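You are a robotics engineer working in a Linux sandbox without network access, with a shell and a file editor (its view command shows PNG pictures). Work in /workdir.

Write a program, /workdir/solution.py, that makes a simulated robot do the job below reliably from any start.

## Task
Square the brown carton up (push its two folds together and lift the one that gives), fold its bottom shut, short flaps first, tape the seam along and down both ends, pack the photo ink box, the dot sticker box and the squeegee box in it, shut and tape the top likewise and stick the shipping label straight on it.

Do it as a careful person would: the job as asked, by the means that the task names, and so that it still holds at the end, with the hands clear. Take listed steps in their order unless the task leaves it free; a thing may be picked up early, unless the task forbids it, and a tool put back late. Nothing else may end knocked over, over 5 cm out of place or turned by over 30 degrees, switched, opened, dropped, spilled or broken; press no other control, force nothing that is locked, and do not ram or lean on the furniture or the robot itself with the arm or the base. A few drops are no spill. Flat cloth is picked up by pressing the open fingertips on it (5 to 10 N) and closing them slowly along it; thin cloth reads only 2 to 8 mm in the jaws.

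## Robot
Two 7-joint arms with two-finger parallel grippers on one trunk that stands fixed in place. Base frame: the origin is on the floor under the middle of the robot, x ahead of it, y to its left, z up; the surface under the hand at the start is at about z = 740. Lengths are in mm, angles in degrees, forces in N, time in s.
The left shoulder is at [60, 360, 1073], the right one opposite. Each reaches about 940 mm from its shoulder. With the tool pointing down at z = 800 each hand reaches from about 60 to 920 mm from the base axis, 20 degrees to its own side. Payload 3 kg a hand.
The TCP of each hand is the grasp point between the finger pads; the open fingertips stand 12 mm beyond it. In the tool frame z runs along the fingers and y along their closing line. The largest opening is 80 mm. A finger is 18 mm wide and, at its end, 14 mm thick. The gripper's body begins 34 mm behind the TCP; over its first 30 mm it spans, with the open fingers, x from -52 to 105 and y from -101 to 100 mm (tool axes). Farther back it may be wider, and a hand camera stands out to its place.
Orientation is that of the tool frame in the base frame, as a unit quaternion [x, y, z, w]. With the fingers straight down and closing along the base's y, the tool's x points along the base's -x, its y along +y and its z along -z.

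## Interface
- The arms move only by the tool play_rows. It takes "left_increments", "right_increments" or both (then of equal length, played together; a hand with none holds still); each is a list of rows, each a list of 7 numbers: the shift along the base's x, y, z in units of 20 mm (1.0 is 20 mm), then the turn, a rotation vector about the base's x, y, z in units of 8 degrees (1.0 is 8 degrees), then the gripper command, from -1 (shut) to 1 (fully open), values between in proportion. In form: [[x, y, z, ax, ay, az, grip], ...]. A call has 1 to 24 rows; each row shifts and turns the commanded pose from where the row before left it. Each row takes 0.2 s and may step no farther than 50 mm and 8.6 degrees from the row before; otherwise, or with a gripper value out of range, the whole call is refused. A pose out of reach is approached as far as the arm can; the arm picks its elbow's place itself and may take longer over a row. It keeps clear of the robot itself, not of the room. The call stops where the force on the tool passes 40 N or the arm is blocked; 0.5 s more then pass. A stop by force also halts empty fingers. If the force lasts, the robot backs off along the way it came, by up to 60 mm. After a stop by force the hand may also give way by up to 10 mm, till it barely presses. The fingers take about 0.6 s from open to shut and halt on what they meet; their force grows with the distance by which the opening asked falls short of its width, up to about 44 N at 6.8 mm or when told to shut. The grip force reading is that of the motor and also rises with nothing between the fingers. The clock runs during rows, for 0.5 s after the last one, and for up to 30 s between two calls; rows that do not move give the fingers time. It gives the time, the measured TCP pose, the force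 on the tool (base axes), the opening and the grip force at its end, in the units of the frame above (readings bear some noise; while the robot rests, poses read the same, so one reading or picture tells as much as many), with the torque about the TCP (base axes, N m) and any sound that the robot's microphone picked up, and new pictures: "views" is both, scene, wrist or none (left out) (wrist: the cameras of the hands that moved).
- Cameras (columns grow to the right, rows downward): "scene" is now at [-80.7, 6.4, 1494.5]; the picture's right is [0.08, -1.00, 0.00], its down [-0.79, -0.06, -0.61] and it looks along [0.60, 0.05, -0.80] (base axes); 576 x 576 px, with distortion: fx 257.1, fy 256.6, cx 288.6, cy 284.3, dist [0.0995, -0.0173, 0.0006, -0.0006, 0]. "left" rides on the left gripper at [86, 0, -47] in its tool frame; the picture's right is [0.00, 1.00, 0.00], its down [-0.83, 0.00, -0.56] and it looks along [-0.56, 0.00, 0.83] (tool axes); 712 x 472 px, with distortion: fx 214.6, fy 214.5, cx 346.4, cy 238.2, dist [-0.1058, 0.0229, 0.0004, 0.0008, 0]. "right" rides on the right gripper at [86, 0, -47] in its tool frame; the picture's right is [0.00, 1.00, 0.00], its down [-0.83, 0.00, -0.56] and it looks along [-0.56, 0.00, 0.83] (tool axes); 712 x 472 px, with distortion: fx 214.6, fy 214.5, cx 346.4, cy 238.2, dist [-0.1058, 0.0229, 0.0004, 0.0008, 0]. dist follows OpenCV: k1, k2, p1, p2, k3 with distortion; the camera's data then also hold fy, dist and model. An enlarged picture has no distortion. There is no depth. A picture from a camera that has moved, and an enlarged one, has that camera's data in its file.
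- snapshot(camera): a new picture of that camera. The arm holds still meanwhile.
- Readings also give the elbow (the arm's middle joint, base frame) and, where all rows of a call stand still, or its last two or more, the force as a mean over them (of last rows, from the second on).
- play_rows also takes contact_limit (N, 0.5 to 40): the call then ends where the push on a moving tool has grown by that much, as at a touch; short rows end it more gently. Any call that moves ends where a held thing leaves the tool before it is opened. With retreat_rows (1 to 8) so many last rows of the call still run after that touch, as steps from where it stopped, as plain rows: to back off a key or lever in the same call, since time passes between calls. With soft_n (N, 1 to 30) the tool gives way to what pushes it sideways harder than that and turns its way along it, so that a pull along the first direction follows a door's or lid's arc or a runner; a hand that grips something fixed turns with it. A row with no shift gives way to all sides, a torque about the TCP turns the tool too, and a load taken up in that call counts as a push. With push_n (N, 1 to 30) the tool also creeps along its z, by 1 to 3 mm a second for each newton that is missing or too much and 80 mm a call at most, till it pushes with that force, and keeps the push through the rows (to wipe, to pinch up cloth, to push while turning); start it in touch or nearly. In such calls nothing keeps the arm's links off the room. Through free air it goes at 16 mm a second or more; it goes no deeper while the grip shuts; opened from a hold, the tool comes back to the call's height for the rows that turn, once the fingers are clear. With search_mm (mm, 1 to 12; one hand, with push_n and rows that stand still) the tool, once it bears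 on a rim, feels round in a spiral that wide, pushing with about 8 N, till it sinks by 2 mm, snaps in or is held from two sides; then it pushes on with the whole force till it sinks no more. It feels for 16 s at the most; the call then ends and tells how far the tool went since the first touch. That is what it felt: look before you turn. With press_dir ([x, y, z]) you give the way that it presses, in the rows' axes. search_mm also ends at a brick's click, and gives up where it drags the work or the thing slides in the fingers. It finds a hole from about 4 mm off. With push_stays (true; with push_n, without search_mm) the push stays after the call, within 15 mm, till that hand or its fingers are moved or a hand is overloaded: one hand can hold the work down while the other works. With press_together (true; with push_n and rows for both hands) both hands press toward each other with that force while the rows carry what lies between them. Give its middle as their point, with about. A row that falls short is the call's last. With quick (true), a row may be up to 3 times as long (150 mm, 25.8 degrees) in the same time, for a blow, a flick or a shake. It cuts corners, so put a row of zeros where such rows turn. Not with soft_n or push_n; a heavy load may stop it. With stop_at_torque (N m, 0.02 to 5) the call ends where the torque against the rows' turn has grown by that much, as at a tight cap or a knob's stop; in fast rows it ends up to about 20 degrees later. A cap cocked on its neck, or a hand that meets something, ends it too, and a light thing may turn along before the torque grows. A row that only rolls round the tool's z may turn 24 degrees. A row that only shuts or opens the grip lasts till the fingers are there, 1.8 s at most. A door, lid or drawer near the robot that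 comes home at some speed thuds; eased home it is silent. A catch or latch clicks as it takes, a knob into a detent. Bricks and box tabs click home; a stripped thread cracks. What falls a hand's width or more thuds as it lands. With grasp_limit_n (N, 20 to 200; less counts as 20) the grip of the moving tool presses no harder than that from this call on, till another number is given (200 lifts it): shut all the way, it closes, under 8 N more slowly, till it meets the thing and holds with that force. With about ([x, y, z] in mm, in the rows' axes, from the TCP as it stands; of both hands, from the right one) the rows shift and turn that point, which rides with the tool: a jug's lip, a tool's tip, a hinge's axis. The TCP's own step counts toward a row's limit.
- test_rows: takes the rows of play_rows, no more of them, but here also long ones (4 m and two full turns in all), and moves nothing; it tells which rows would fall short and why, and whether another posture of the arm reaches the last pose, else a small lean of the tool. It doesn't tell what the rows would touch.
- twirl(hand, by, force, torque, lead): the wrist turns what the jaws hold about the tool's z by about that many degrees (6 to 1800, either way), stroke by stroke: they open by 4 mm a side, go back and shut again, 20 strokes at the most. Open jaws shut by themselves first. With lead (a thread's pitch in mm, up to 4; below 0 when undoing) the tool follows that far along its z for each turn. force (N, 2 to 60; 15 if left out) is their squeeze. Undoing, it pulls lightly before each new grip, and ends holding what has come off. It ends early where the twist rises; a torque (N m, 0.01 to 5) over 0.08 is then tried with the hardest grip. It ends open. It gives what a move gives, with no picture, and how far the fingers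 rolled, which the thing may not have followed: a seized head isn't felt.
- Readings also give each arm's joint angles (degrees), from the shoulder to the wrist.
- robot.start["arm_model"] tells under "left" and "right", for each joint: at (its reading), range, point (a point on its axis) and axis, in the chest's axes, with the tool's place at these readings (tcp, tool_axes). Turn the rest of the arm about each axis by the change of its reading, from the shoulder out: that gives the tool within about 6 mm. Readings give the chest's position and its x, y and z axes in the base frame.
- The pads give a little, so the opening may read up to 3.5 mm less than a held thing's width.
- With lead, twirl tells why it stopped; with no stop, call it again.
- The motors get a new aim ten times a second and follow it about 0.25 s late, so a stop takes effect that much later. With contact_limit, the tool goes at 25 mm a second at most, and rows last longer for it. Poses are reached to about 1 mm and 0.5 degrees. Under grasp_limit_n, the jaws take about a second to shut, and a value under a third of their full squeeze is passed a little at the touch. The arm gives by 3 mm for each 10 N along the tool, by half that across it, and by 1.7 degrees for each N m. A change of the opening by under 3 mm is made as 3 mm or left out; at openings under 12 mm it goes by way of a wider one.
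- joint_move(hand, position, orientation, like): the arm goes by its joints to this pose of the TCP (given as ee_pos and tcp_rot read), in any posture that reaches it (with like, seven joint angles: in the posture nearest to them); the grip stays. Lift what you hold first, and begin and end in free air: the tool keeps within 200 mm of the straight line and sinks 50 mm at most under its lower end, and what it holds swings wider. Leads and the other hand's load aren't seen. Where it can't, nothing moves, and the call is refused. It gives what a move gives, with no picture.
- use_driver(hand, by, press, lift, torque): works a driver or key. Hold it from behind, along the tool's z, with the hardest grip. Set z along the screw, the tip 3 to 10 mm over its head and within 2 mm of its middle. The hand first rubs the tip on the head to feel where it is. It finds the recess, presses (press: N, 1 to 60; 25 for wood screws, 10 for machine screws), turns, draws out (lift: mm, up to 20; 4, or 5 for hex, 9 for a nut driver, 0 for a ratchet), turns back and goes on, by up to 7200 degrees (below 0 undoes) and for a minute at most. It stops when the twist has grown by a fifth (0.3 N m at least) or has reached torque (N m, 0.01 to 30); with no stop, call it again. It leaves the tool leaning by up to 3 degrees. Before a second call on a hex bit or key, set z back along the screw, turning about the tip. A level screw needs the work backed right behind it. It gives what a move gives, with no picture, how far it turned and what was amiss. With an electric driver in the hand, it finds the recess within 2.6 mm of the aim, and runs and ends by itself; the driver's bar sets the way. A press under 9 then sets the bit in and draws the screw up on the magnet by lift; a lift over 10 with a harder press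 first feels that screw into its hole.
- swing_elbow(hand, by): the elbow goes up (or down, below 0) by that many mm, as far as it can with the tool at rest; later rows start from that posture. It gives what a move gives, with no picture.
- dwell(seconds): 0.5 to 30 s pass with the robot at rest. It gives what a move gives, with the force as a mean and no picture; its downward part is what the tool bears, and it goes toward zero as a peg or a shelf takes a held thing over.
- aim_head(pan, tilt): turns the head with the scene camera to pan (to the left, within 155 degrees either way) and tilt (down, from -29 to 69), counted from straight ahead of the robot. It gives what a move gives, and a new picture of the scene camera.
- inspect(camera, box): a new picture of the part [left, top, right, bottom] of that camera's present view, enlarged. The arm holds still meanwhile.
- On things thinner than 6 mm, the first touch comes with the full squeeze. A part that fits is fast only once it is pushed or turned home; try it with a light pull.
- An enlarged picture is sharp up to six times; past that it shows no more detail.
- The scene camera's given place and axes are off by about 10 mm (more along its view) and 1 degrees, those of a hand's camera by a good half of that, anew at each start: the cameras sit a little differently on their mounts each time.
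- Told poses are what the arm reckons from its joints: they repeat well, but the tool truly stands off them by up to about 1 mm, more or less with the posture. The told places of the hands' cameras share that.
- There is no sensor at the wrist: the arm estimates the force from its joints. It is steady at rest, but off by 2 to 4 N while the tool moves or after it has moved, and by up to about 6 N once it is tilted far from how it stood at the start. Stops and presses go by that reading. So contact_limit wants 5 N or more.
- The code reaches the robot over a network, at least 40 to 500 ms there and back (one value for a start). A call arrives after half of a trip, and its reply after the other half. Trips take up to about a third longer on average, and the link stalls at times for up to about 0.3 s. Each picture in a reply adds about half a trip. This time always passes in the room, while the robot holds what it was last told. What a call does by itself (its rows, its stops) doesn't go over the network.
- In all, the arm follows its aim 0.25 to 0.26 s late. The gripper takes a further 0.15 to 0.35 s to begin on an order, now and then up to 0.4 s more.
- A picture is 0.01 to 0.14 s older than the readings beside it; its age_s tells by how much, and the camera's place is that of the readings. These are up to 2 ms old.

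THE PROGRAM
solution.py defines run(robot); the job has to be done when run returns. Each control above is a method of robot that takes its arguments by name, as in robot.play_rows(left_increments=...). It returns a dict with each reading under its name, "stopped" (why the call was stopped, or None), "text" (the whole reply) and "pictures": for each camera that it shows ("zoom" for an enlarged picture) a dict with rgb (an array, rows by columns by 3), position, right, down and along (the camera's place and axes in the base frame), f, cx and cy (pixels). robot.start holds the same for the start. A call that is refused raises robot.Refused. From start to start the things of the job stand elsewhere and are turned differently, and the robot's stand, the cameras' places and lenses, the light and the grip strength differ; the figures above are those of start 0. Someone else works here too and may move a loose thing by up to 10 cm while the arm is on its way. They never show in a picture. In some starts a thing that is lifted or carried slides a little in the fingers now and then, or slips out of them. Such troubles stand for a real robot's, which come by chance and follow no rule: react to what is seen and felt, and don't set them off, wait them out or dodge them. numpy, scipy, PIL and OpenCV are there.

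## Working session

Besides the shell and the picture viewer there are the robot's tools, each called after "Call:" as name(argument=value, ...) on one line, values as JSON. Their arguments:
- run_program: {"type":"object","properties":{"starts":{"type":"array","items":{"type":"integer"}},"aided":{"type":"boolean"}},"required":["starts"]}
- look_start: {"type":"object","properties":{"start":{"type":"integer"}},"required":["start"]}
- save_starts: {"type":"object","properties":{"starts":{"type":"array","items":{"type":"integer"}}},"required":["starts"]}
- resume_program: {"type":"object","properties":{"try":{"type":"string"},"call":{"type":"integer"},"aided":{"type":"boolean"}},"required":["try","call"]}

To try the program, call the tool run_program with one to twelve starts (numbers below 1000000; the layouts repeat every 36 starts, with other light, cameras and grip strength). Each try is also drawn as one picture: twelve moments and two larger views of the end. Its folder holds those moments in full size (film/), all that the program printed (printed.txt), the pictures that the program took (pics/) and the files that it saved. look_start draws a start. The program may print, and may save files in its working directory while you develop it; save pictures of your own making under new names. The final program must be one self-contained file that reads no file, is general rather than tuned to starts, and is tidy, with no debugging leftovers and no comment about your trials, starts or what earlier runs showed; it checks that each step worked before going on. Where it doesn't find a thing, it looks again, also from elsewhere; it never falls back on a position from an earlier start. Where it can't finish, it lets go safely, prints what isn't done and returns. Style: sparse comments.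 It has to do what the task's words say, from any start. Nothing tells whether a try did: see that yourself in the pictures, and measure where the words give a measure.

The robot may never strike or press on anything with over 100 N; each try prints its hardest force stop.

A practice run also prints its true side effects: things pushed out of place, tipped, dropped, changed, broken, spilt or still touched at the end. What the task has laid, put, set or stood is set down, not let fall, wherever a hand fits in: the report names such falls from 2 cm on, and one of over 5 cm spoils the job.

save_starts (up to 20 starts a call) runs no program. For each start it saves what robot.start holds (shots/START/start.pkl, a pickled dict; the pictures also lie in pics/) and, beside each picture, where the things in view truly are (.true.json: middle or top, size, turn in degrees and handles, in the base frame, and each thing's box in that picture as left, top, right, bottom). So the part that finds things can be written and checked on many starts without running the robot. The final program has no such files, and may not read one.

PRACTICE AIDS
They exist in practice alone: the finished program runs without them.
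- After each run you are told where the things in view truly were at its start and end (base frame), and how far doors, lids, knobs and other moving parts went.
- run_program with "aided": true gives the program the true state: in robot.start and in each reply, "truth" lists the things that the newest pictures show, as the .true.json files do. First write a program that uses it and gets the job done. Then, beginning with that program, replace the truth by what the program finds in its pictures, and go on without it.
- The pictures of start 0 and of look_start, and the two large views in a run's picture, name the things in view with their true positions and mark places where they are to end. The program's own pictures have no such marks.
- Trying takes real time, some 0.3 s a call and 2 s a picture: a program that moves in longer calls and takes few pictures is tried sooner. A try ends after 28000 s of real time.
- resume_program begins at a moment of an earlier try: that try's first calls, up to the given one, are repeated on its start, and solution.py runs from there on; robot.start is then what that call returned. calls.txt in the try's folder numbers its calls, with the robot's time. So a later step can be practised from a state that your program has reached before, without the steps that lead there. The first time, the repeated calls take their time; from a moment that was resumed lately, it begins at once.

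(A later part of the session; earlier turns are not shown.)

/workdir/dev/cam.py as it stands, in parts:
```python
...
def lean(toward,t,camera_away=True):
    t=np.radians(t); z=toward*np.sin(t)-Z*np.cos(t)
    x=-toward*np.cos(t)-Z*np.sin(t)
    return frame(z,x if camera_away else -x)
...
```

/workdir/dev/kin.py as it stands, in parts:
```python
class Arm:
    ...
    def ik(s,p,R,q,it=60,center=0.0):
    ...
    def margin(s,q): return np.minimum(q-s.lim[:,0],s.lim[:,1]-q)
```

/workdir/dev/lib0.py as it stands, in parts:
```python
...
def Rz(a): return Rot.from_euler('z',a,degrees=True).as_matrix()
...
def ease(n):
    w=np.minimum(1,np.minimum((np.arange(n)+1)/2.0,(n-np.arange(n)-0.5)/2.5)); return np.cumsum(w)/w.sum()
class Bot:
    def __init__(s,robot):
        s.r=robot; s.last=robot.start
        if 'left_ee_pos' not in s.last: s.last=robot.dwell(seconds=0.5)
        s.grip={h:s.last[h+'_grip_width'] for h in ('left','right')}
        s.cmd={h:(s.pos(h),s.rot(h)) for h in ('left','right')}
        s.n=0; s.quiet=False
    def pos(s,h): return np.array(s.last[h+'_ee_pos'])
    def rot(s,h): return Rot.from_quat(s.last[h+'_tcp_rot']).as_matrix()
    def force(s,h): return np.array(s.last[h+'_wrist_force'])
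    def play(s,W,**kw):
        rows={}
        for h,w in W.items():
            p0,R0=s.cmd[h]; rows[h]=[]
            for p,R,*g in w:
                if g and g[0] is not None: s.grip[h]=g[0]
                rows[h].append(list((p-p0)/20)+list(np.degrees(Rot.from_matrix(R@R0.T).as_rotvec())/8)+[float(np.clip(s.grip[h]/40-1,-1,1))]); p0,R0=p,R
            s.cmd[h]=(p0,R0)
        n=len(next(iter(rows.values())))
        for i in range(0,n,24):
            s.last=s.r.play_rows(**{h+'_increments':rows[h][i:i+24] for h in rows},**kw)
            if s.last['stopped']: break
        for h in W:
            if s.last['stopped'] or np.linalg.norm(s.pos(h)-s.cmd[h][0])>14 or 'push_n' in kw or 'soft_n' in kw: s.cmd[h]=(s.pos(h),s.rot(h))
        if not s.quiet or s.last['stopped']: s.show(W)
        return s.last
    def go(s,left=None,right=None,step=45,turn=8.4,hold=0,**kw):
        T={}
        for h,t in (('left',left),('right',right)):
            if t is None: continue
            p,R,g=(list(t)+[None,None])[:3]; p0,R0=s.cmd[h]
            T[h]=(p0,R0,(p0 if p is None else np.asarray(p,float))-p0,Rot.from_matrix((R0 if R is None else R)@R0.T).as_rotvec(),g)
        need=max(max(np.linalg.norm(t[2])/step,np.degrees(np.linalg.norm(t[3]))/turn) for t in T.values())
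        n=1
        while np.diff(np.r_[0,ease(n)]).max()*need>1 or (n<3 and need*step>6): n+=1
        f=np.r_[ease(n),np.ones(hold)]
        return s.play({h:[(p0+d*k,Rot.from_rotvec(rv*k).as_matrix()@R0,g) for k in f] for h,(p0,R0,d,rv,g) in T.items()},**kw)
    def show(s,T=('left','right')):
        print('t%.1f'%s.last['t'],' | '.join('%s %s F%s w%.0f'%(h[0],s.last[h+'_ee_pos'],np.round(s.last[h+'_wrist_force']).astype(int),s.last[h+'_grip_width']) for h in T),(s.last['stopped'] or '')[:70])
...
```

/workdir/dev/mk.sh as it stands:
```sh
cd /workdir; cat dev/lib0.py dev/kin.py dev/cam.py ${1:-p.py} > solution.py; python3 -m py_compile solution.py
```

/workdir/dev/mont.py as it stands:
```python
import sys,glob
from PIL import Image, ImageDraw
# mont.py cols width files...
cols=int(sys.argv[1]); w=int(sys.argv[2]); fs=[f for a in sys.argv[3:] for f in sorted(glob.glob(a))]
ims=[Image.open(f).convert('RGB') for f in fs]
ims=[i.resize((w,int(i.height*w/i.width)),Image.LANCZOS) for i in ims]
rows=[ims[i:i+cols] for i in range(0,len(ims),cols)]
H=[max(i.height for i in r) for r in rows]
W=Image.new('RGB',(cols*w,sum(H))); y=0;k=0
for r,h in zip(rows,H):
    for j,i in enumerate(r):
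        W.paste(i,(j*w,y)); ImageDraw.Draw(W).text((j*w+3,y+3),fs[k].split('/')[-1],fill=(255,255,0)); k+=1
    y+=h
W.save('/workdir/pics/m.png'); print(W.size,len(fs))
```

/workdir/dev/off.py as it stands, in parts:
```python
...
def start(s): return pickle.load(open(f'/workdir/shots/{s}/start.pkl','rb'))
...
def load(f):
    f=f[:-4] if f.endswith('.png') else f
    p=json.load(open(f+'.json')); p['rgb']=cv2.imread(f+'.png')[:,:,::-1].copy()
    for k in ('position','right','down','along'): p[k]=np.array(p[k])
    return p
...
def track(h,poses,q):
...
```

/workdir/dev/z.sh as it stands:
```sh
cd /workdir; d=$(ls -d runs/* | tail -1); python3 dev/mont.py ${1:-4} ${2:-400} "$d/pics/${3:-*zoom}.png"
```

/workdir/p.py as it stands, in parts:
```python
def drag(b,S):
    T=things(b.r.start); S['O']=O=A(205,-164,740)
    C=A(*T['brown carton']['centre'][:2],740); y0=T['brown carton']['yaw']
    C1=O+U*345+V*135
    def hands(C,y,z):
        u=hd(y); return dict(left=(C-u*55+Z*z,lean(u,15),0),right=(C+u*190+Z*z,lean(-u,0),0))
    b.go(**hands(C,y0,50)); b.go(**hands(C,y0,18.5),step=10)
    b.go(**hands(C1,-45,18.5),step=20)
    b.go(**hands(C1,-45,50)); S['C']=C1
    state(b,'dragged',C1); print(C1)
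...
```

```bash
cd /workdir; python3 - <<'E'
s=open('dev/lib0.py').read()
a=s.index("    def go(s,"); b=s.index("    def show(s")
s=s[:a]+'''    def q(s,h): return np.array(s.last[h+'_joint angles'])
    def route(s,h,p,R):
        p0,R0=s.cmd[h]; p=p0 if p is None else np.asarray(p,float); R=R0 if R is None else R
        ax=np.cross(R0[:,2],R[:,2]); sw=ax/(np.linalg.norm(ax)+1e-12)*np.arctan2(np.linalg.norm(ax),R0[:,2]@R[:,2])
        M=(Rot.from_rotvec(sw).as_matrix()@R0).T@R; tw=np.degrees(np.arctan2(M[1,0],M[0,0]))
        make=lambda tw:lambda k:(p0+(p-p0)*k,Rot.from_rotvec(sw*k).as_matrix()@R0@Rz(tw*k))
        if abs(tw)>70:
            def cost(t):
                n=int((abs(t)+np.degrees(np.linalg.norm(sw)))/25)+2
                Q,err=s.arm[h].track([make(t)(k) for k in np.arange(1,n+1)/n],s.q(h))
                return (err>8)*1000+abs(t)*0.1+max(0,30-s.arm[h].margin(Q[-1])[6])*3
            tw=min((tw,tw-360*np.sign(tw)),key=cost)
        return make(tw),np.linalg.norm(p-p0),np.hypot(tw,np.degrees(np.linalg.norm(sw)))
    def go(s,left=None,right=None,step=45,turn=8.4,hold=0,**kw):
        T={}
        for h,t in (('left',left),('right',right)):
            if t is not None:
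                p,R,g=(list(t)+[None,None])[:3]; T[h]=s.route(h,p,R)+(g,)
        need=max(max(t[1]/step,t[2]/turn) for t in T.values())
        n=1
        while np.diff(np.r_[0,ease(n)]).max()*need>1 or (n<3 and need*step>6): n+=1
        return s.play({h:[t[0](k)+(t[3],) for k in np.r_[ease(n),np.ones(hold)]] for h,t in T.items()},**kw)
'''+s[b:]
s=s.replace("        s.n=0; s.quiet=False","        s.n=0; s.quiet=False\n        st=robot.start if 'arm_model' in robot.start else __import__('pickle').load(open('/workdir/shots/0/start.pkl','rb'))\n        s.arm={h:Arm(st['arm_model'][h],np.array(st['chest position'])) for h in s.cmd}")
s=s.replace("            if s.last['stopped']: break\n","            for k in s.last:\n                if 'out of reach' in k: print('  REACH',k[:5],s.last[k][:90]); raise RuntimeError('reach')\n            if s.last['stopped']: break\n")
open('dev/lib0.py','w').write(s)
open('dev/kin.py','a').write('''    def track(s,poses,q):
        Q=[]; worst=0
        for p,R in poses:
            q,e=s.ik(p,R,q,15,0.1); Q.append(q); worst=max(worst,e)
        return np.array(Q),worst
''')
s=open('p.py').read()
s=s.replace("right=(C+u*190+Z*z,lean(-u,0),0)","right=(C+u*190+Z*z,lean(-u,0,False),0)").replace("hands(C,y0,18.5)","hands(C,y0,20)").replace("hands(C1,-45,18.5)","hands(C1,-45,20)")
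open('p.py','w').write(s)
E
sh dev/mk.sh
```

```text
(no output)
```

Call:
run_program(starts=[1], aided=true)

```text
start 1: the program ran to its end; ended at 58 s after 32 calls; force stops 4, the hardest at 54 N; side effects: none; picture: runs/013_start1/film.png
truly, at the start (base frame, mm): brown carton middle [562.0, -244.0, 742.0], turned -45.0 degrees; photo ink box middle [346.0, -192.0, 761.0], turned -134.0 degrees; brown carton inside top [531.0, -275.0, 818.0], turned -45.0 degrees; dot sticker box middle [436.0, -50.0, 759.0], turned -100.0 degrees; squeegee box middle [716.0, -85.0, 752.0], turned 94.0 degrees; shipping label middle [548.0, 11.0, 815.0], turned -45.0 degrees; label feeder middle [566.0, 29.0, 777.0], turned -45.0 degrees; brown carton back bottom flap middle [605.0, -413.0, 751.0], turned to 0.0 degrees (shut 90.0, open 0.0); brown carton front bottom flap middle [499.0, -307.0, 742.0], turned to 0.0 degrees (shut 90.0, open 0.0); brown carton left bottom flap middle [481.0, -283.0, 748.0], turned to 0.0 degrees (shut 90.0, open 0.0); brown carton left top flap middle [601.0, -163.0, 748.0], turned to 0.0 degrees (shut 90.0, open 0.0); brown carton back wall middle [668.0, -350.0, 751.0], turned to 178.0 degrees (shut 90.0, open 0.0); brown carton front top flap middle [625.0, -181.0, 742.0], turned to 0.0 degrees (shut 90.0, open 0.0); light switch rocker middle [872.0, 165.0, 1193.0], turned to 7.0 degrees (shut -7.0, open 7.0); brown carton left wall middle [541.0, -223.0, 748.0], turned to 2.0 degrees (shut 90.0, open 0.0); carton leaflet middle [915.0, -40.0, 873.0], turned -45.0 degrees
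truly, at the end (base frame, mm): brown carton middle [679.0, -317.0, 749.0], turned 90.0 degrees; photo ink box middle [345.0, -190.0, 761.0], turned -133.0 degrees; brown carton inside top [723.0, -322.0, 826.0], turned 90.0 degrees; dot sticker box middle [436.0, -50.0, 759.0], turned -100.0 degrees; squeegee box middle [716.0, -85.0, 752.0], turned 94.0 degrees; shipping label middle [548.0, 11.0, 815.0], turned -45.0 degrees; label feeder middle [566.0, 29.0, 777.0], turned -45.0 degrees; brown carton left top flap middle [594.0, -348.0, 754.0], turned to -0.7 degrees (shut 90.0, open 0.0); brown carton front top flap middle [590.0, -317.0, 750.0], turned to 1.1 degrees (shut 90.0, open 0.0); brown carton left wall middle [679.0, -347.0, 754.0], turned to 2.0 degrees (shut 90.0, open 0.0); brown carton back top flap middle [589.0, -169.0, 770.0], turned to -0.5 degrees (shut 90.0, open 0.0); brown carton back wall middle [678.0, -168.0, 769.0], turned to 178.0 degrees (shut 90.0, open 0.0); brown carton right top flap middle [593.0, -138.0, 766.0], turned to 0.7 degrees (shut 90.0, open 0.0); brown carton left bottom flap middle [764.0, -347.0, 754.0], turned to -0.3 degrees (shut 90.0, open 0.0); brown carton right wall middle [678.0, -137.0, 765.0], turned to 2.0 degrees (shut 90.0, open 0.0); brown carton front bottom flap middle [768.0, -317.0, 750.0], turned to 0.5 degrees (shut 90.0, open 0.0)
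truly, parts that move: brown carton back bottom flap turns from 90 (shut) to 0 (open) degrees: 0 at the start, 0 to 2 on the way, 1.9 at the end; brown carton front bottom flap turns from 90 (shut) to 0 (open) degrees: 0 at the start, -0.1 to 2.6 on the way, 0.5 at the end; brown carton left bottom flap turns from 90 (shut) to 0 (open) degrees: 0 at the start, -2.1 to 0.2 on the way, -0.3 at the end; brown carton left top flap turns from 90 (shut) to 0 (open) degrees: 0 at the start, -0.7 to 0.2 on the way, -0.7 at the end; brown carton back wall turns from 90 (shut) to 0 (open) degrees: 178 at the start, 178 to 178 on the way, 178 at the end; brown carton front top flap turns from 90 (shut) to 0 (open) degrees: 0 at the start, -0.1 to 1.1 on the way, 1.1 at the end; light switch rocker turns from -7 (shut) to 7 (open) degrees: 7 at the start, 7 to 7 on the way, 7 at the end; brown carton left wall turns from 90 (shut) to 0 (open) degrees: 2 at the start, 2 to 2 on the way, 2 at the end
t2.7 l [522.8, -205.4, 790.0] F[ 2  3 -2] w0 | r [696.2, -378.3, 789.9] F[-1  0  2] w0 
t4.5 l [522.7, -205.7, 763.0] F[-1  3  5] w0 | r [696.7, -379.0, 763.8] F[-3 -1  8] w0 
t6.5 l [506.0, -273.1, 763.0] F[2 4 5] w0 | r [680.0, -445.3, 763.8] F[-1  4  8] w0 
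t8.0 l [505.4, -273.9, 790.1] F[ 1  1 -3] w0 | r [678.7, -447.4, 790.3] F[1 1 1] w0 
dragged [546.0, -310.0, 742.0] -44.0 0 kbf0 ktf0 kw178 fbf0 ftf0 lbf0 ltf0 lw2
[ 544.41125497 -312.49242405  740.        ]
== drag call 5 real 11
t15.1 r [728.9, -499.0, 757.3] F[ 6 -4  1] w50 
t17.9 r [727.1, -498.3, 772.9] F[11 -9  1] w50 
t20.6 r [709.4, -483.8, 867.8] F[0 1 1] w50 stopped in row 8 (right hand): the force on the tool passed its limit 
a45 [540.0, -307.0, 742.0] -45.0 0 kbf0 ktf0 kw178 fbf0 ftf0 lbf0 ltf0 lw2
t23.9 r [629.2, -397.8, 897.7] F[-2  0  0] w50 | l [452.2, -222.6, 800.1] F[0 1 1] w50 
a90 [540.0, -307.0, 742.0] -45.0 0 kbf0 ktf0 kw178 fbf0 ftf0 lbf0 ltf0 lw2
t28.0 r [720.2, -488.3, 812.4] F[0 2 0] w50 
t30.0 l [424.6, -196.9, 918.9] F[-1  2 -2] w50 | r [741.9, -509.9, 902.3] F[-1  1  0] w50 
rel [540.0, -307.0, 742.0] -45.0 0 kbf0 ktf0 kw178 fbf0 ftf0 lbf0 ltf0 lw2
== opening call 17 real 40
  q [ 23 -30  -1 154   4  47 -26] [-57  43  11 135  85  83 -87]
t40.4 r [501.2, -453.7, 751.0] F[-4 -2  2] w39 stopped in row 5 (right hand): the force on the tool passed its limit 
t42.4 r [500.3, -453.4, 749.3] F[-5 -2  1] w6 
t44.6 r [513.7, -438.1, 981.0] F[0 3 0] w6 
lifted [554.0, -291.0, 975.0] -45.0 1 kbf1 ktf0 kw178 fbf2 ftf0 lbf-1 ltf0 lw2
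t50.3 r [554.6, -333.0, 1072.4] F[-1  0  0] w6 
  q [ 23 -30  -1 154   4  47 -26] [ -53  -15   53  128   14   62 -101]
t51.6 r [560.6, -330.3, 1054.8] F[0 2 6] w6 stopped in row 3 (right hand): the force on the tool passed its limit 
hang [559.0, -343.0, 898.0] 93.0 87 kbf1 ktf0 kw178 fbf2 ftf1 lbf-1 lw2 rbf-1 rtf0 rw2
t53.7 r [563.2, -328.5, 1053.2] F[0 1 3] w6 stopped in row 5 (right hand): the force on the tool passed its limit 
down [564.0, -344.0, 897.0] 93.0 88 kbf1 ktf0 kw178 fbf2 ftf1 lbf-1 lw2 rbf-1 rtf0 rw2
  SOUND thud
t56.5 r [563.0, -328.2, 1053.2] F[0 0 0] w40 
t57.9 r [562.6, -328.5, 1123.5] F[2 2 0] w40 
stood [679.0, -317.0, 749.0] 90.0 4 ktf0 kw178 ftf1 lbf0 ltf0 lw2 rtf0 rw2
[ 558.55339059 -333.70562748  740.        ]
== stand call 32 real 81
```

```bash
cd /workdir; sh dev/z.sh 4 400
```

```text
(1600, 800) 7
```

View /workdir/pics/m.png

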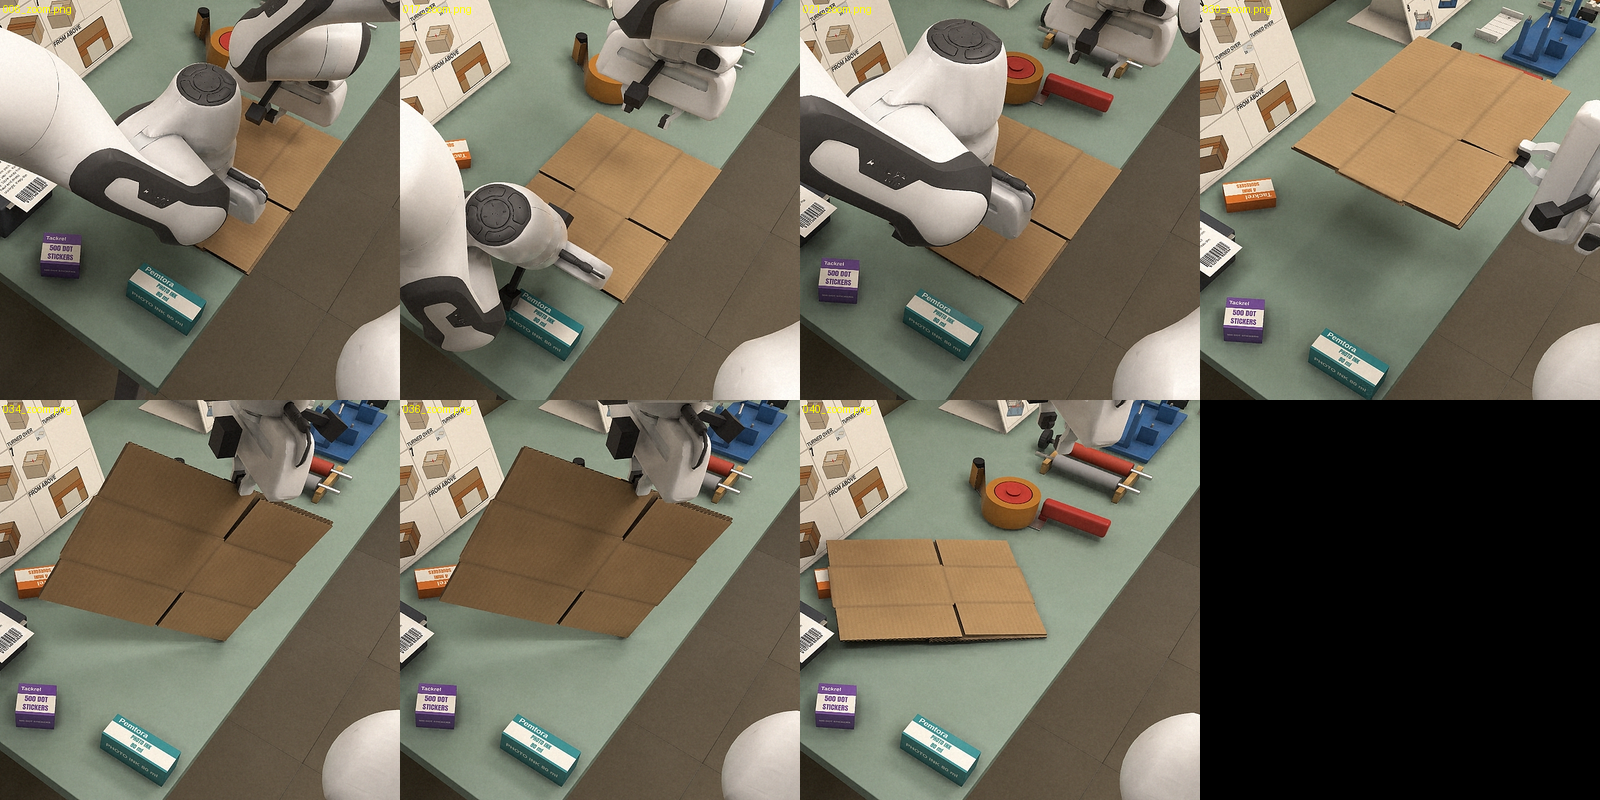

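```bash
cd /workdir; ls; cat dev/lib0.py; cat dev/kin.py
```

```text
__pycache__
dev
p.py
pics
runs
shots
solution.py
start0
tab.py
import numpy as np, cv2, json, math, time
T00=time.time()
from scipy.spatial.transform import Rotation as Rot
A=lambda *v: np.array(v,float)
def unit(v):
    v=np.asarray(v,float); return v/np.linalg.norm(v)
def Rz(a): return Rot.from_euler('z',a,degrees=True).as_matrix()
def Rax(ax,a): return Rot.from_rotvec(unit(ax)*np.radians(a)).as_matrix()
def frame(z,x):
    z=unit(z); x=unit(np.asarray(x,float)-z*np.dot(x,z)); return np.column_stack([x,np.cross(z,x),z])
DOWN=frame([0,0,-1],[-1,0,0])
def ease(n):
    w=np.minimum(1,np.minimum((np.arange(n)+1)/2.0,(n-np.arange(n)-0.5)/2.5)); return np.cumsum(w)/w.sum()
class Bot:
    def __init__(s,robot):
        s.r=robot; s.last=robot.start
        if 'left_ee_pos' not in s.last: s.last=robot.dwell(seconds=0.5)
        s.grip={h:s.last[h+'_grip_width'] for h in ('left','right')}
        s.cmd={h:(s.pos(h),s.rot(h)) for h in ('left','right')}
        s.n=0; s.quiet=False
        st=robot.start if 'arm_model' in robot.start else __import__('pickle').load(open('/workdir/shots/0/start.pkl','rb'))
        s.arm={h:Arm(st['arm_model'][h],np.array(st['chest position'])) for h in s.cmd}
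    def pos(s,h): return np.array(s.last[h+'_ee_pos'])
    def rot(s,h): return Rot.from_quat(s.last[h+'_tcp_rot']).as_matrix()
    def force(s,h): return np.array(s.last[h+'_wrist_force'])
    def play(s,W,**kw):
        rows={}
        for h,w in W.items():
            p0,R0=s.cmd[h]; rows[h]=[]
            for p,R,*g in w:
                if g and g[0] is not None: s.grip[h]=g[0]
                rows[h].append(list((p-p0)/20)+list(np.degrees(Rot.from_matrix(R@R0.T).as_rotvec())/8)+[float(np.clip(s.grip[h]/40-1,-1,1))]); p0,R0=p,R
            s.cmd[h]=(p0,R0)
        n=len(next(iter(rows.values())))
        for i in range(0,n,24):
            s.last=s.r.play_rows(**{h+'_increments':rows[h][i:i+24] for h in rows},**kw)
            for k in s.last:
                if 'out of reach' in k: print('  REACH',k[:5],s.last[k][:90]); raise RuntimeError('reach')
            if s.last['stopped']: break
        for h in W:
            if s.last['stopped'] or np.linalg.norm(s.pos(h)-s.cmd[h][0])>14 or 'push_n' in kw or 'soft_n' in kw: s.cmd[h]=(s.pos(h),s.rot(h))
        if not s.quiet or s.last['stopped']: s.show(W)
        return s.last
    def q(s,h): return np.array(s.last[h+'_joint angles'])
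    def route(s,h,p,R):
        p0,R0=s.cmd[h]; p=p0 if p is None else np.asarray(p,float); R=R0 if R is None else R
        ax=np.cross(R0[:,2],R[:,2]); sw=ax/(np.linalg.norm(ax)+1e-12)*np.arctan2(np.linalg.norm(ax),R0[:,2]@R[:,2])
        M=(Rot.from_rotvec(sw).as_matrix()@R0).T@R; tw=np.degrees(np.arctan2(M[1,0],M[0,0]))
        make=lambda tw:lambda k:(p0+(p-p0)*k,Rot.from_rotvec(sw*k).as_matrix()@R0@Rz(tw*k))
        if abs(tw)>70:
            def cost(t):
                n=int((abs(t)+np.degrees(np.linalg.norm(sw)))/25)+2
                Q,err=s.arm[h].track([make(t)(k) for k in np.arange(1,n+1)/n],s.q(h))
                return (err>8)*1000+abs(t)*0.1+max(0,30-s.arm[h].margin(Q[-1])[6])*3
            tw=min((tw,tw-360*np.sign(tw)),key=cost)
        return make(tw),np.linalg.norm(p-p0),np.hypot(tw,np.degrees(np.linalg.norm(sw)))
    def go(s,left=None,right=None,step=45,turn=8.4,hold=0,**kw):
        T={}
        for h,t in (('left',left),('right',right)):
            if t is not None:
                p,R,g=(list(t)+[None,None])[:3]; T[h]=s.route(h,p,R)+(g,)
        need=max(max(t[1]/step,t[2]/turn) for t in T.values())
        n=1
        while np.diff(np.r_[0,ease(n)]).max()*need>1 or (n<3 and need*step>6): n+=1
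        return s.play({h:[t[0](k)+(t[3],) for k in np.r_[ease(n),np.ones(hold)]] for h,t in T.items()},**kw)
    def show(s,T=('left','right')):
        print('t%.1f'%s.last['t'],' | '.join('%s %s F%s w%.0f'%(h[0],s.last[h+'_ee_pos'],np.round(s.last[h+'_wrist_force']).astype(int),s.last[h+'_grip_width']) for h in T),(s.last['stopped'] or '')[:70])
    def zoom(s,cam,box): return s.r.inspect(camera=cam,box=box)['pictures']['zoom']
    def snap(s,cam): return s.r.snapshot(camera=cam)['pictures'][cam]
class Arm:
    def __init__(s,model,chest):
        s.q0=np.array(model['at']); s.lim=np.array(model['range'],float)
        s.P=np.array(model['point'])+chest; s.W=np.array([unit(a) for a in model['axis']])
        s.tcp=np.array(model['tcp'])+chest
        s.R=Rot.from_matrix(np.array(model['tool_axes']).T).as_matrix()
        s.K=[np.array([[0,-w[2],w[1]],[w[2],0,-w[0]],[-w[1],w[0],0]]) for w in s.W]
        s.K2=[k@k for k in s.K]
    def fk(s,q):
        R=np.eye(3); t=np.zeros(3); P=np.empty((7,3)); W=np.empty((7,3))
        a=np.radians(np.asarray(q)-s.q0); sn,cs=np.sin(a),1-np.cos(a)
        for i in range(7):
            P[i]=R@s.P[i]+t; W[i]=R@s.W[i]
            R=R+R@(sn[i]*s.K[i]+cs[i]*s.K2[i]); t=P[i]-R@s.P[i]
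        return R@s.tcp+t,R@s.R,P,W
    def ik(s,p,R,q,it=60,center=0.0):
        q=np.array(q,float); mid=s.lim.mean(1); half=(s.lim[:,1]-s.lim[:,0])/2
        for _ in range(it):
            p1,R1,P,W=s.fk(q)
            e=np.r_[(p-p1)/300,Rot.from_matrix(R@R1.T).as_rotvec()]
            J=np.vstack([np.cross(W,p1-P).T/300,W.T])
            x=(q-mid)/half
            w=1/(1+30*np.clip(abs(x)-0.8,0,1)*5)
            Ji=(J*w).T@np.linalg.inv((J*w)@J.T+2e-3*np.eye(6))
            n=-center*x**5
            dq=Ji@e+n-Ji@(J@n)
            dq*=min(1,0.35/(abs(dq).max()+1e-9))
            q=np.clip(q+np.degrees(dq),s.lim[:,0]+1,s.lim[:,1]-1)
            if abs(dq).max()<2e-4: break
        p1,R1,_,_=s.fk(q)
        return q,np.linalg.norm(p1-p)+300*Rot.from_matrix(R@R1.T).magnitude()
    def margin(s,q): return np.minimum(q-s.lim[:,0],s.lim[:,1]-q)
    def track(s,poses,q):
        Q=[]; worst=0
        for p,R in poses:
            q,e=s.ik(p,R,q,15,0.1); Q.append(q); worst=max(worst,e)
        return np.array(Q),worst
```

```bash
cd /workdir; cat dev/cam.py; cat p.py; cat dev/off.py; cat dev/lg.py; cat dev/z.sh; cat dev/mk.sh; nproc; free -g
```

```text
def rays(pic,uv):
    uv=np.asarray(uv,float).reshape(-1,2)
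    K=np.array([[pic['f'],0,pic['cx']],[0,pic.get('fy',pic['f']),pic['cy']],[0,0,1]])
    n=cv2.undistortPointsIter(uv.reshape(-1,1,2),K,np.array(pic.get('dist',np.zeros(5)),float),None,None,(cv2.TERM_CRITERIA_COUNT,40,0)).reshape(-1,2)
    return n[:,:1]*np.array(pic['right'])+n[:,1:]*np.array(pic['down'])+np.array(pic['along'])
def onplane(pic,uv,z):
    d=rays(pic,uv); o=np.array(pic['position'])
    return o+d*((z-o[2])/d[:,2])[:,None]
def project(pic,P):
    P=np.asarray(P,float); d=P-np.array(pic['position'])
    w=d@np.array(pic['along']); w=np.where(w>1,w,np.nan)
    x,y=d@np.array(pic['right'])/w,d@np.array(pic['down'])/w
    k1,k2,p1,p2,_=pic.get('dist',np.zeros(5)); r=x*x+y*y; g=1+k1*r+k2*r*r
    g=np.where(r<(6 if k1<0 else 3.2),g,np.nan) if k1 else g
    x,y=x*g+2*p1*x*y+p2*(r+2*x*x),y*g+p1*(r+2*y*y)+2*p2*x*y
    return np.stack([pic['f']*x+pic['cx'],pic.get('fy',pic['f'])*y+pic['cy']],-1)
def zoomat(b,cam,P,half):
    pic=b.snap(cam); u,v=project(pic,P); h,w=pic['rgb'].shape[:2]
    hv=half*h/w
    u=np.clip(u,half,w-half); v=np.clip(v,hv,h-hv)
    return b.zoom(cam,[int(u-half),int(v-hv),int(u+half),int(v+hv)])
Z=A(0,0,1)
def things(r): 
    t=r['truth']; t=t['things'] if isinstance(t,dict) else t
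    return {x['name']:x for x in t}
def state(b,tag='',P=None,half=70):
    if P is not None and hasattr(b,'scene'):
        u,v=project(b.scene,P)
        r=b.r.inspect(camera='scene',box=[int(u-half),int(v-half),int(u+half),int(v+half)])
    else:
        r=b.r.snapshot(camera='scene'); b.scene=r['pictures']['scene']
        if P is not None: return state(b,tag,P,half)
    T=things(r)
    c=T.get('brown carton',{})
    print(tag,c.get('centre'),c.get('yaw'),c.get('tilt'),' '.join('%s%d'%(''.join(w[0] for w in n.split()[2:]).replace('b','k',1 if 'back' in n else 0),t['now']) for n,t in sorted(T.items()) if 'brown' in n and 'now' in t))
    return T
def hd(a): return A(np.cos(np.radians(a)),np.sin(np.radians(a)),0)
def lean(toward,t,camera_away=True):
    t=np.radians(t); z=toward*np.sin(t)-Z*np.cos(t)
    x=-toward*np.cos(t)-Z*np.sin(t)
    return frame(z,x if camera_away else -x)
U=A(1,-1,0)/2**.5; V=A(1,1,0)/2**.5
def tilt(d,t,up=True):
    t=np.radians(t); z=d*np.cos(t)-Z*np.sin(t); return frame(z,(d*np.sin(t)+Z*np.cos(t))*(1 if up else -1))
def jm(b,h,p,R,like=None):
    kw={} if like is None else {'like':[float(x) for x in like]}
    b.last=b.r.joint_move(hand=h,position=[float(x) for x in p],orientation=list(Rot.from_matrix(R).as_quat()),**kw)
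    b.cmd[h]=(b.pos(h),b.rot(h)); b.show([h]); print('  q',np.round(b.last[h+'_joint angles']))
def J(b): print('  q',*[np.round(b.last[h+'_joint angles']).astype(int) for h in ('left','right')])
class Count:
    def __init__(s,r,n): s.r=r; s.n=n; s.start=r.start; s.Refused=r.Refused
    def __getattr__(s,k):
        f=getattr(s.r,k)
        def g(**kw):
            x=f(**kw); s.n+=1
            open('log.jsonl','a').write(json.dumps([s.n,k,{a:v for a,v in kw.items()},{a:v for a,v in x.items() if a not in ('pictures','truth','text')},x.get('text','') if x.get('stopped') or 'sound' in x.get('text','') else ''],default=lambda o:np.asarray(o).tolist())+'\n')
            for key in x:
                if 'sound' in key or 'heard' in key: print('  SOUND',x[key])
            return x
        return g
def stages(robot,L,first=None,run=None,upto=None):
    import pickle
    S={'n':0}
    if first: S=pickle.load(open('/workdir/runs/%s/%s.pkl'%(run,first),'rb'))
    b=Bot(Count(robot,S['n']))
    if first: b.cmd,b.grip,b.scene=S['cmd'],S['grip'],S['scene']
    else: b.scene={k:v for k,v in robot.start['pictures']['scene'].items() if k!='rgb'}
    names=[f.__name__ for f in L]
    for f in L[names.index(first)+1 if first else 0:]:
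        if f(b,S) is False: break
        S.update(n=b.r.n,cmd=b.cmd,grip=b.grip,scene=b.scene); pickle.dump(S,open(f.__name__+'.pkl','wb'))
        print('==',f.__name__,'call',b.r.n,'real %.0f'%(time.time()-T00))
        if f.__name__==upto: break
def drag(b,S):
    T=things(b.r.start); S['O']=O=A(205,-164,740)
    C=A(*T['brown carton']['centre'][:2],740); y0=T['brown carton']['yaw']
    C1=O+U*345+V*135
    def hands(C,y,z):
        u=hd(y); return dict(left=(C-u*55+Z*z,lean(u,15),0),right=(C+u*190+Z*z,lean(-u,0,False),0))
    b.go(**hands(C,y0,50)); b.go(**hands(C,y0,20),step=10)
    b.go(**hands(C1,-45,20),step=20)
    b.go(**hands(C1,-45,50)); S['C']=C1
    state(b,'dragged',C1); print(C1)
def opening(b,S):
    C=S['C']; u=U
    RL,RR=lean(u,0),lean(-u,10,False)
    b.quiet=True
    b.go(left=(C-u*124+Z*40,RL,50),right=(C+u*275+Z*40,RR,50))
    b.go(left=(C-u*122+Z*13.5,RL),right=(C+u*275+Z*15,RR),step=10)
    b.go(left=(C-u*114+Z*13.5,RL),right=(C+u*266+Z*15,RR),step=4)
    b.quiet=False
    b.go(right=(C+u*259+Z*15,RR),step=3)
    b.go(right=(C+u*254+Z*30,RR),step=2)
    piv=C+u*(105+10)+Z*(3.5+7)
    arc=lambda a0,a1,n:[(piv+147*(u*np.cos(a)+Z*np.sin(a)),RR) for a in np.radians(np.linspace(a0,a1,n+1)[1:])]
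    b.play({'right':arc(8,45,8)})
    state(b,'a45')
    n=10
    b.play({'right':arc(45,88,n),'left':[(C-u*(114+8*k**3)+Z*(13.5+45*min(1,k*1.5)),lean(u,38*min(1,k*1.3))) for k in np.arange(1,n+1)/n]})
    state(b,'a90',C+u*75)
    b.play({'right':arc(88,25,14)})
    b.go(right=(b.pos('right')+u*30+Z*90,),left=(b.pos('left')-u*30+Z*120,lean(u,10)))
    S['T']=state(b,'rel',C+u*75)
def stand(b,S):
    T=S['T']; f=T['brown carton back bottom flap']; al=T['brown carton left wall']['now']
    C=A(*T['brown carton']['centre'][:2],740); u=hd(T['brown carton']['yaw']); v=np.cross(Z,u)
    off=150*np.cos(np.radians(al)); hgt=150*np.sin(np.radians(al))
    p=C+u*(off/2)-v*112+Z*(f['centre'][2]-740)
    R=frame(v,-u)
    b.quiet=True
    b.go(left=(A(430,200,1050),),right=(p-v*120+u*60+Z*130,lean(v,0)@Rz(90)))
    b.go(right=(p-v*60+Z*30,R,40)); J(b)
    b.go(right=(p-v*40,R))
    b.go(right=(p,R),step=15)
    b.quiet=False
    b.go(right=(None,None,0),hold=2)
    b.go(right=(p+Z*230,R))
    state(b,'lifted',C+Z*150)
    Q=Rax(u,-90); rel=-v*112+Z*(hgt/2+1.75)   # TCP from the carton's middle
    dg=np.degrees(np.arctan2(hgt,210+off))
    Q=Rz(95-T['brown carton']['yaw']-dg)@Q
    W=S['O']+U*370+V*130; S['W']=W
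    b.go(right=(W+Z*220+Q@rel,Q@R)); J(b)
    b.go(right=(W+Z*150+Q@rel,Q@R))
    state(b,'hang',W+Z*100)
    b.go(right=(W+Z*126+Q@rel,Q@R),step=8)
    state(b,'down',W+Z*100)
    b.go(right=(None,None,40),hold=2)
    b.go(right=(b.pos('right')+Z*70,))
    S['T']=state(b,'stood',W+Z*100); print(W)
def run(robot):
    stages(robot,[drag,opening,stand])
import pickle,glob,os
for f in ['lib0.py','kin.py','cam.py']: exec(open('/workdir/dev/'+f).read())
np.set_printoptions(precision=1,suppress=True,linewidth=180)
def start(s): return pickle.load(open(f'/workdir/shots/{s}/start.pkl','rb'))
def truth(s):
    T={}
    for c in ['scene','left','right']:
        for t in json.load(open(f'/workdir/shots/{s}/pics/000_{c}.true.json'))['things']: T[t['name']]=t
    return T
def load(f):
    f=f[:-4] if f.endswith('.png') else f
    p=json.load(open(f+'.json')); p['rgb']=cv2.imread(f+'.png')[:,:,::-1].copy()
    for k in ('position','right','down','along'): p[k]=np.array(p[k])
    return p
def ortho(pic,o,ex,ey,w,h,res=1.0):
    X,Y=np.meshgrid(np.arange(0,w,res),np.arange(0,h,res))
    uv=np.nan_to_num(project(pic,np.asarray(o,float)+X[...,None]*np.asarray(ex)+Y[...,None]*np.asarray(ey)),nan=-9).astype(np.float32)
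    return cv2.remap(pic['rgb'],uv[...,0],uv[...,1],cv2.INTER_LINEAR)
def show(im): cv2.imwrite('/workdir/pics/m.png',im[:,:,::-1])
S0=start(0)
ARM={h:Arm(S0['arm_model'][h],np.array(S0['chest position'])) for h in ('left','right')}
U=A(1,-1,0)/2**.5; V=A(1,1,0)/2**.5
CORNERS=[A(205,-23,740),A(205,-164,740),A(276,-94,740),A(276,48,740),A(240,83,740),A(240,-129,740)]
def seeds(h):
    sg=1 if h=='right' else -1
    out=[]
    for q1,q3 in [(0,0),(-40,50),(40,-50),(-70,80),(70,-80)]:
        for q5 in (-90,0,90):
            for q7 in (-160,-45,70): out.append([q1,20,q3,110,q5,60,q7])
    return out
def track(h,poses,q):
    a=ARM[h]; Q=[]; worst=0
    for i,(p,R) in enumerate(poses):
        if i:
            p0,R0=poses[i-1]; rv=Rot.from_matrix(R@R0.T).as_rotvec()
            n=int(max(np.linalg.norm(p-p0)/80,np.linalg.norm(rv)/0.35))+1
            for k in range(1,n):
                q,e=a.ik(p0+(p-p0)*k/n,Rot.from_rotvec(rv*k/n).as_matrix()@R0,q,12,0.15); worst=max(worst,e)
        q,e=a.ik(p,R,q,60 if i==0 else 25,0.15); Q.append(q); worst=max(worst,e)
        if worst>8: break
    return np.array(Q),worst
def best(h,poses,sd=None):
    res=[]; seen=[]
    for s in (sd or seeds(h)):
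        q,e=ARM[h].ik(*poses[0],s,50,0.15)
        if e>3 or any(abs(q-x).max()<25 for x in seen): continue
        seen.append(q)
        Q,w=track(h,poses,q)
        if w<8:
            el=min(ARM[h].fk(x)[2][3][2] for x in Q)
            res.append((min(min(ARM[h].margin(x).min() for x in Q),25)+min(el-1150,0)*0.1+el*0.005,min(ARM[h].margin(x).min() for x in Q),el,Q))
    return max(res,key=lambda r:r[0]) if res else None
def rep(tag,h,f,cs=CORNERS,v=0):
    o=[]
    for C in cs:
        r=best(h,f(C)); o.append('--' if r is None else '%d/%d'%(r[1],r[2]))
        if v and r is not None and C is cs[0]: print(r[3].round())
    print(tag,h,' '.join(o))
import json,sys,glob,numpy as np
d=sys.argv[1]; d=sorted(glob.glob('/workdir/runs/*'))[-1] if d=='-' else glob.glob('/workdir/runs/%s*'%d)[0]
a,b=int(sys.argv[2]),int(sys.argv[3]); hs=sys.argv[4:] or ['left','right']
for l in open(d+'/log.jsonl'):
    n,k,kw,x,t=json.loads(l)
    if a<=n<=b and 'left_ee_pos' in x:
        print(n,k,x['t'],*['%s %s F%s q%s w%s'%(h[0],x[h+'_ee_pos'],np.round(x[h+'_wrist_force']).astype(int),np.round(x[h+'_joint angles']).astype(int),x[h+'_grip_width']) for h in hs],x['stopped'],{k:v for k,v in x.items() if not k.startswith(('left_','right_','chest','head','left joints','right joints')) and k not in('t','stopped')})
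cd /workdir; d=$(ls -d runs/* | tail -1); python3 dev/mont.py ${1:-4} ${2:-400} "$d/pics/${3:-*zoom}.png"
cd /workdir; cat dev/lib0.py dev/kin.py dev/cam.py ${1:-p.py} > solution.py; python3 -m py_compile solution.py
2
               total        used        free      shared  buff/cache   available
Mem:               3           0           3           0           0           3
Swap:              0           0           0
```

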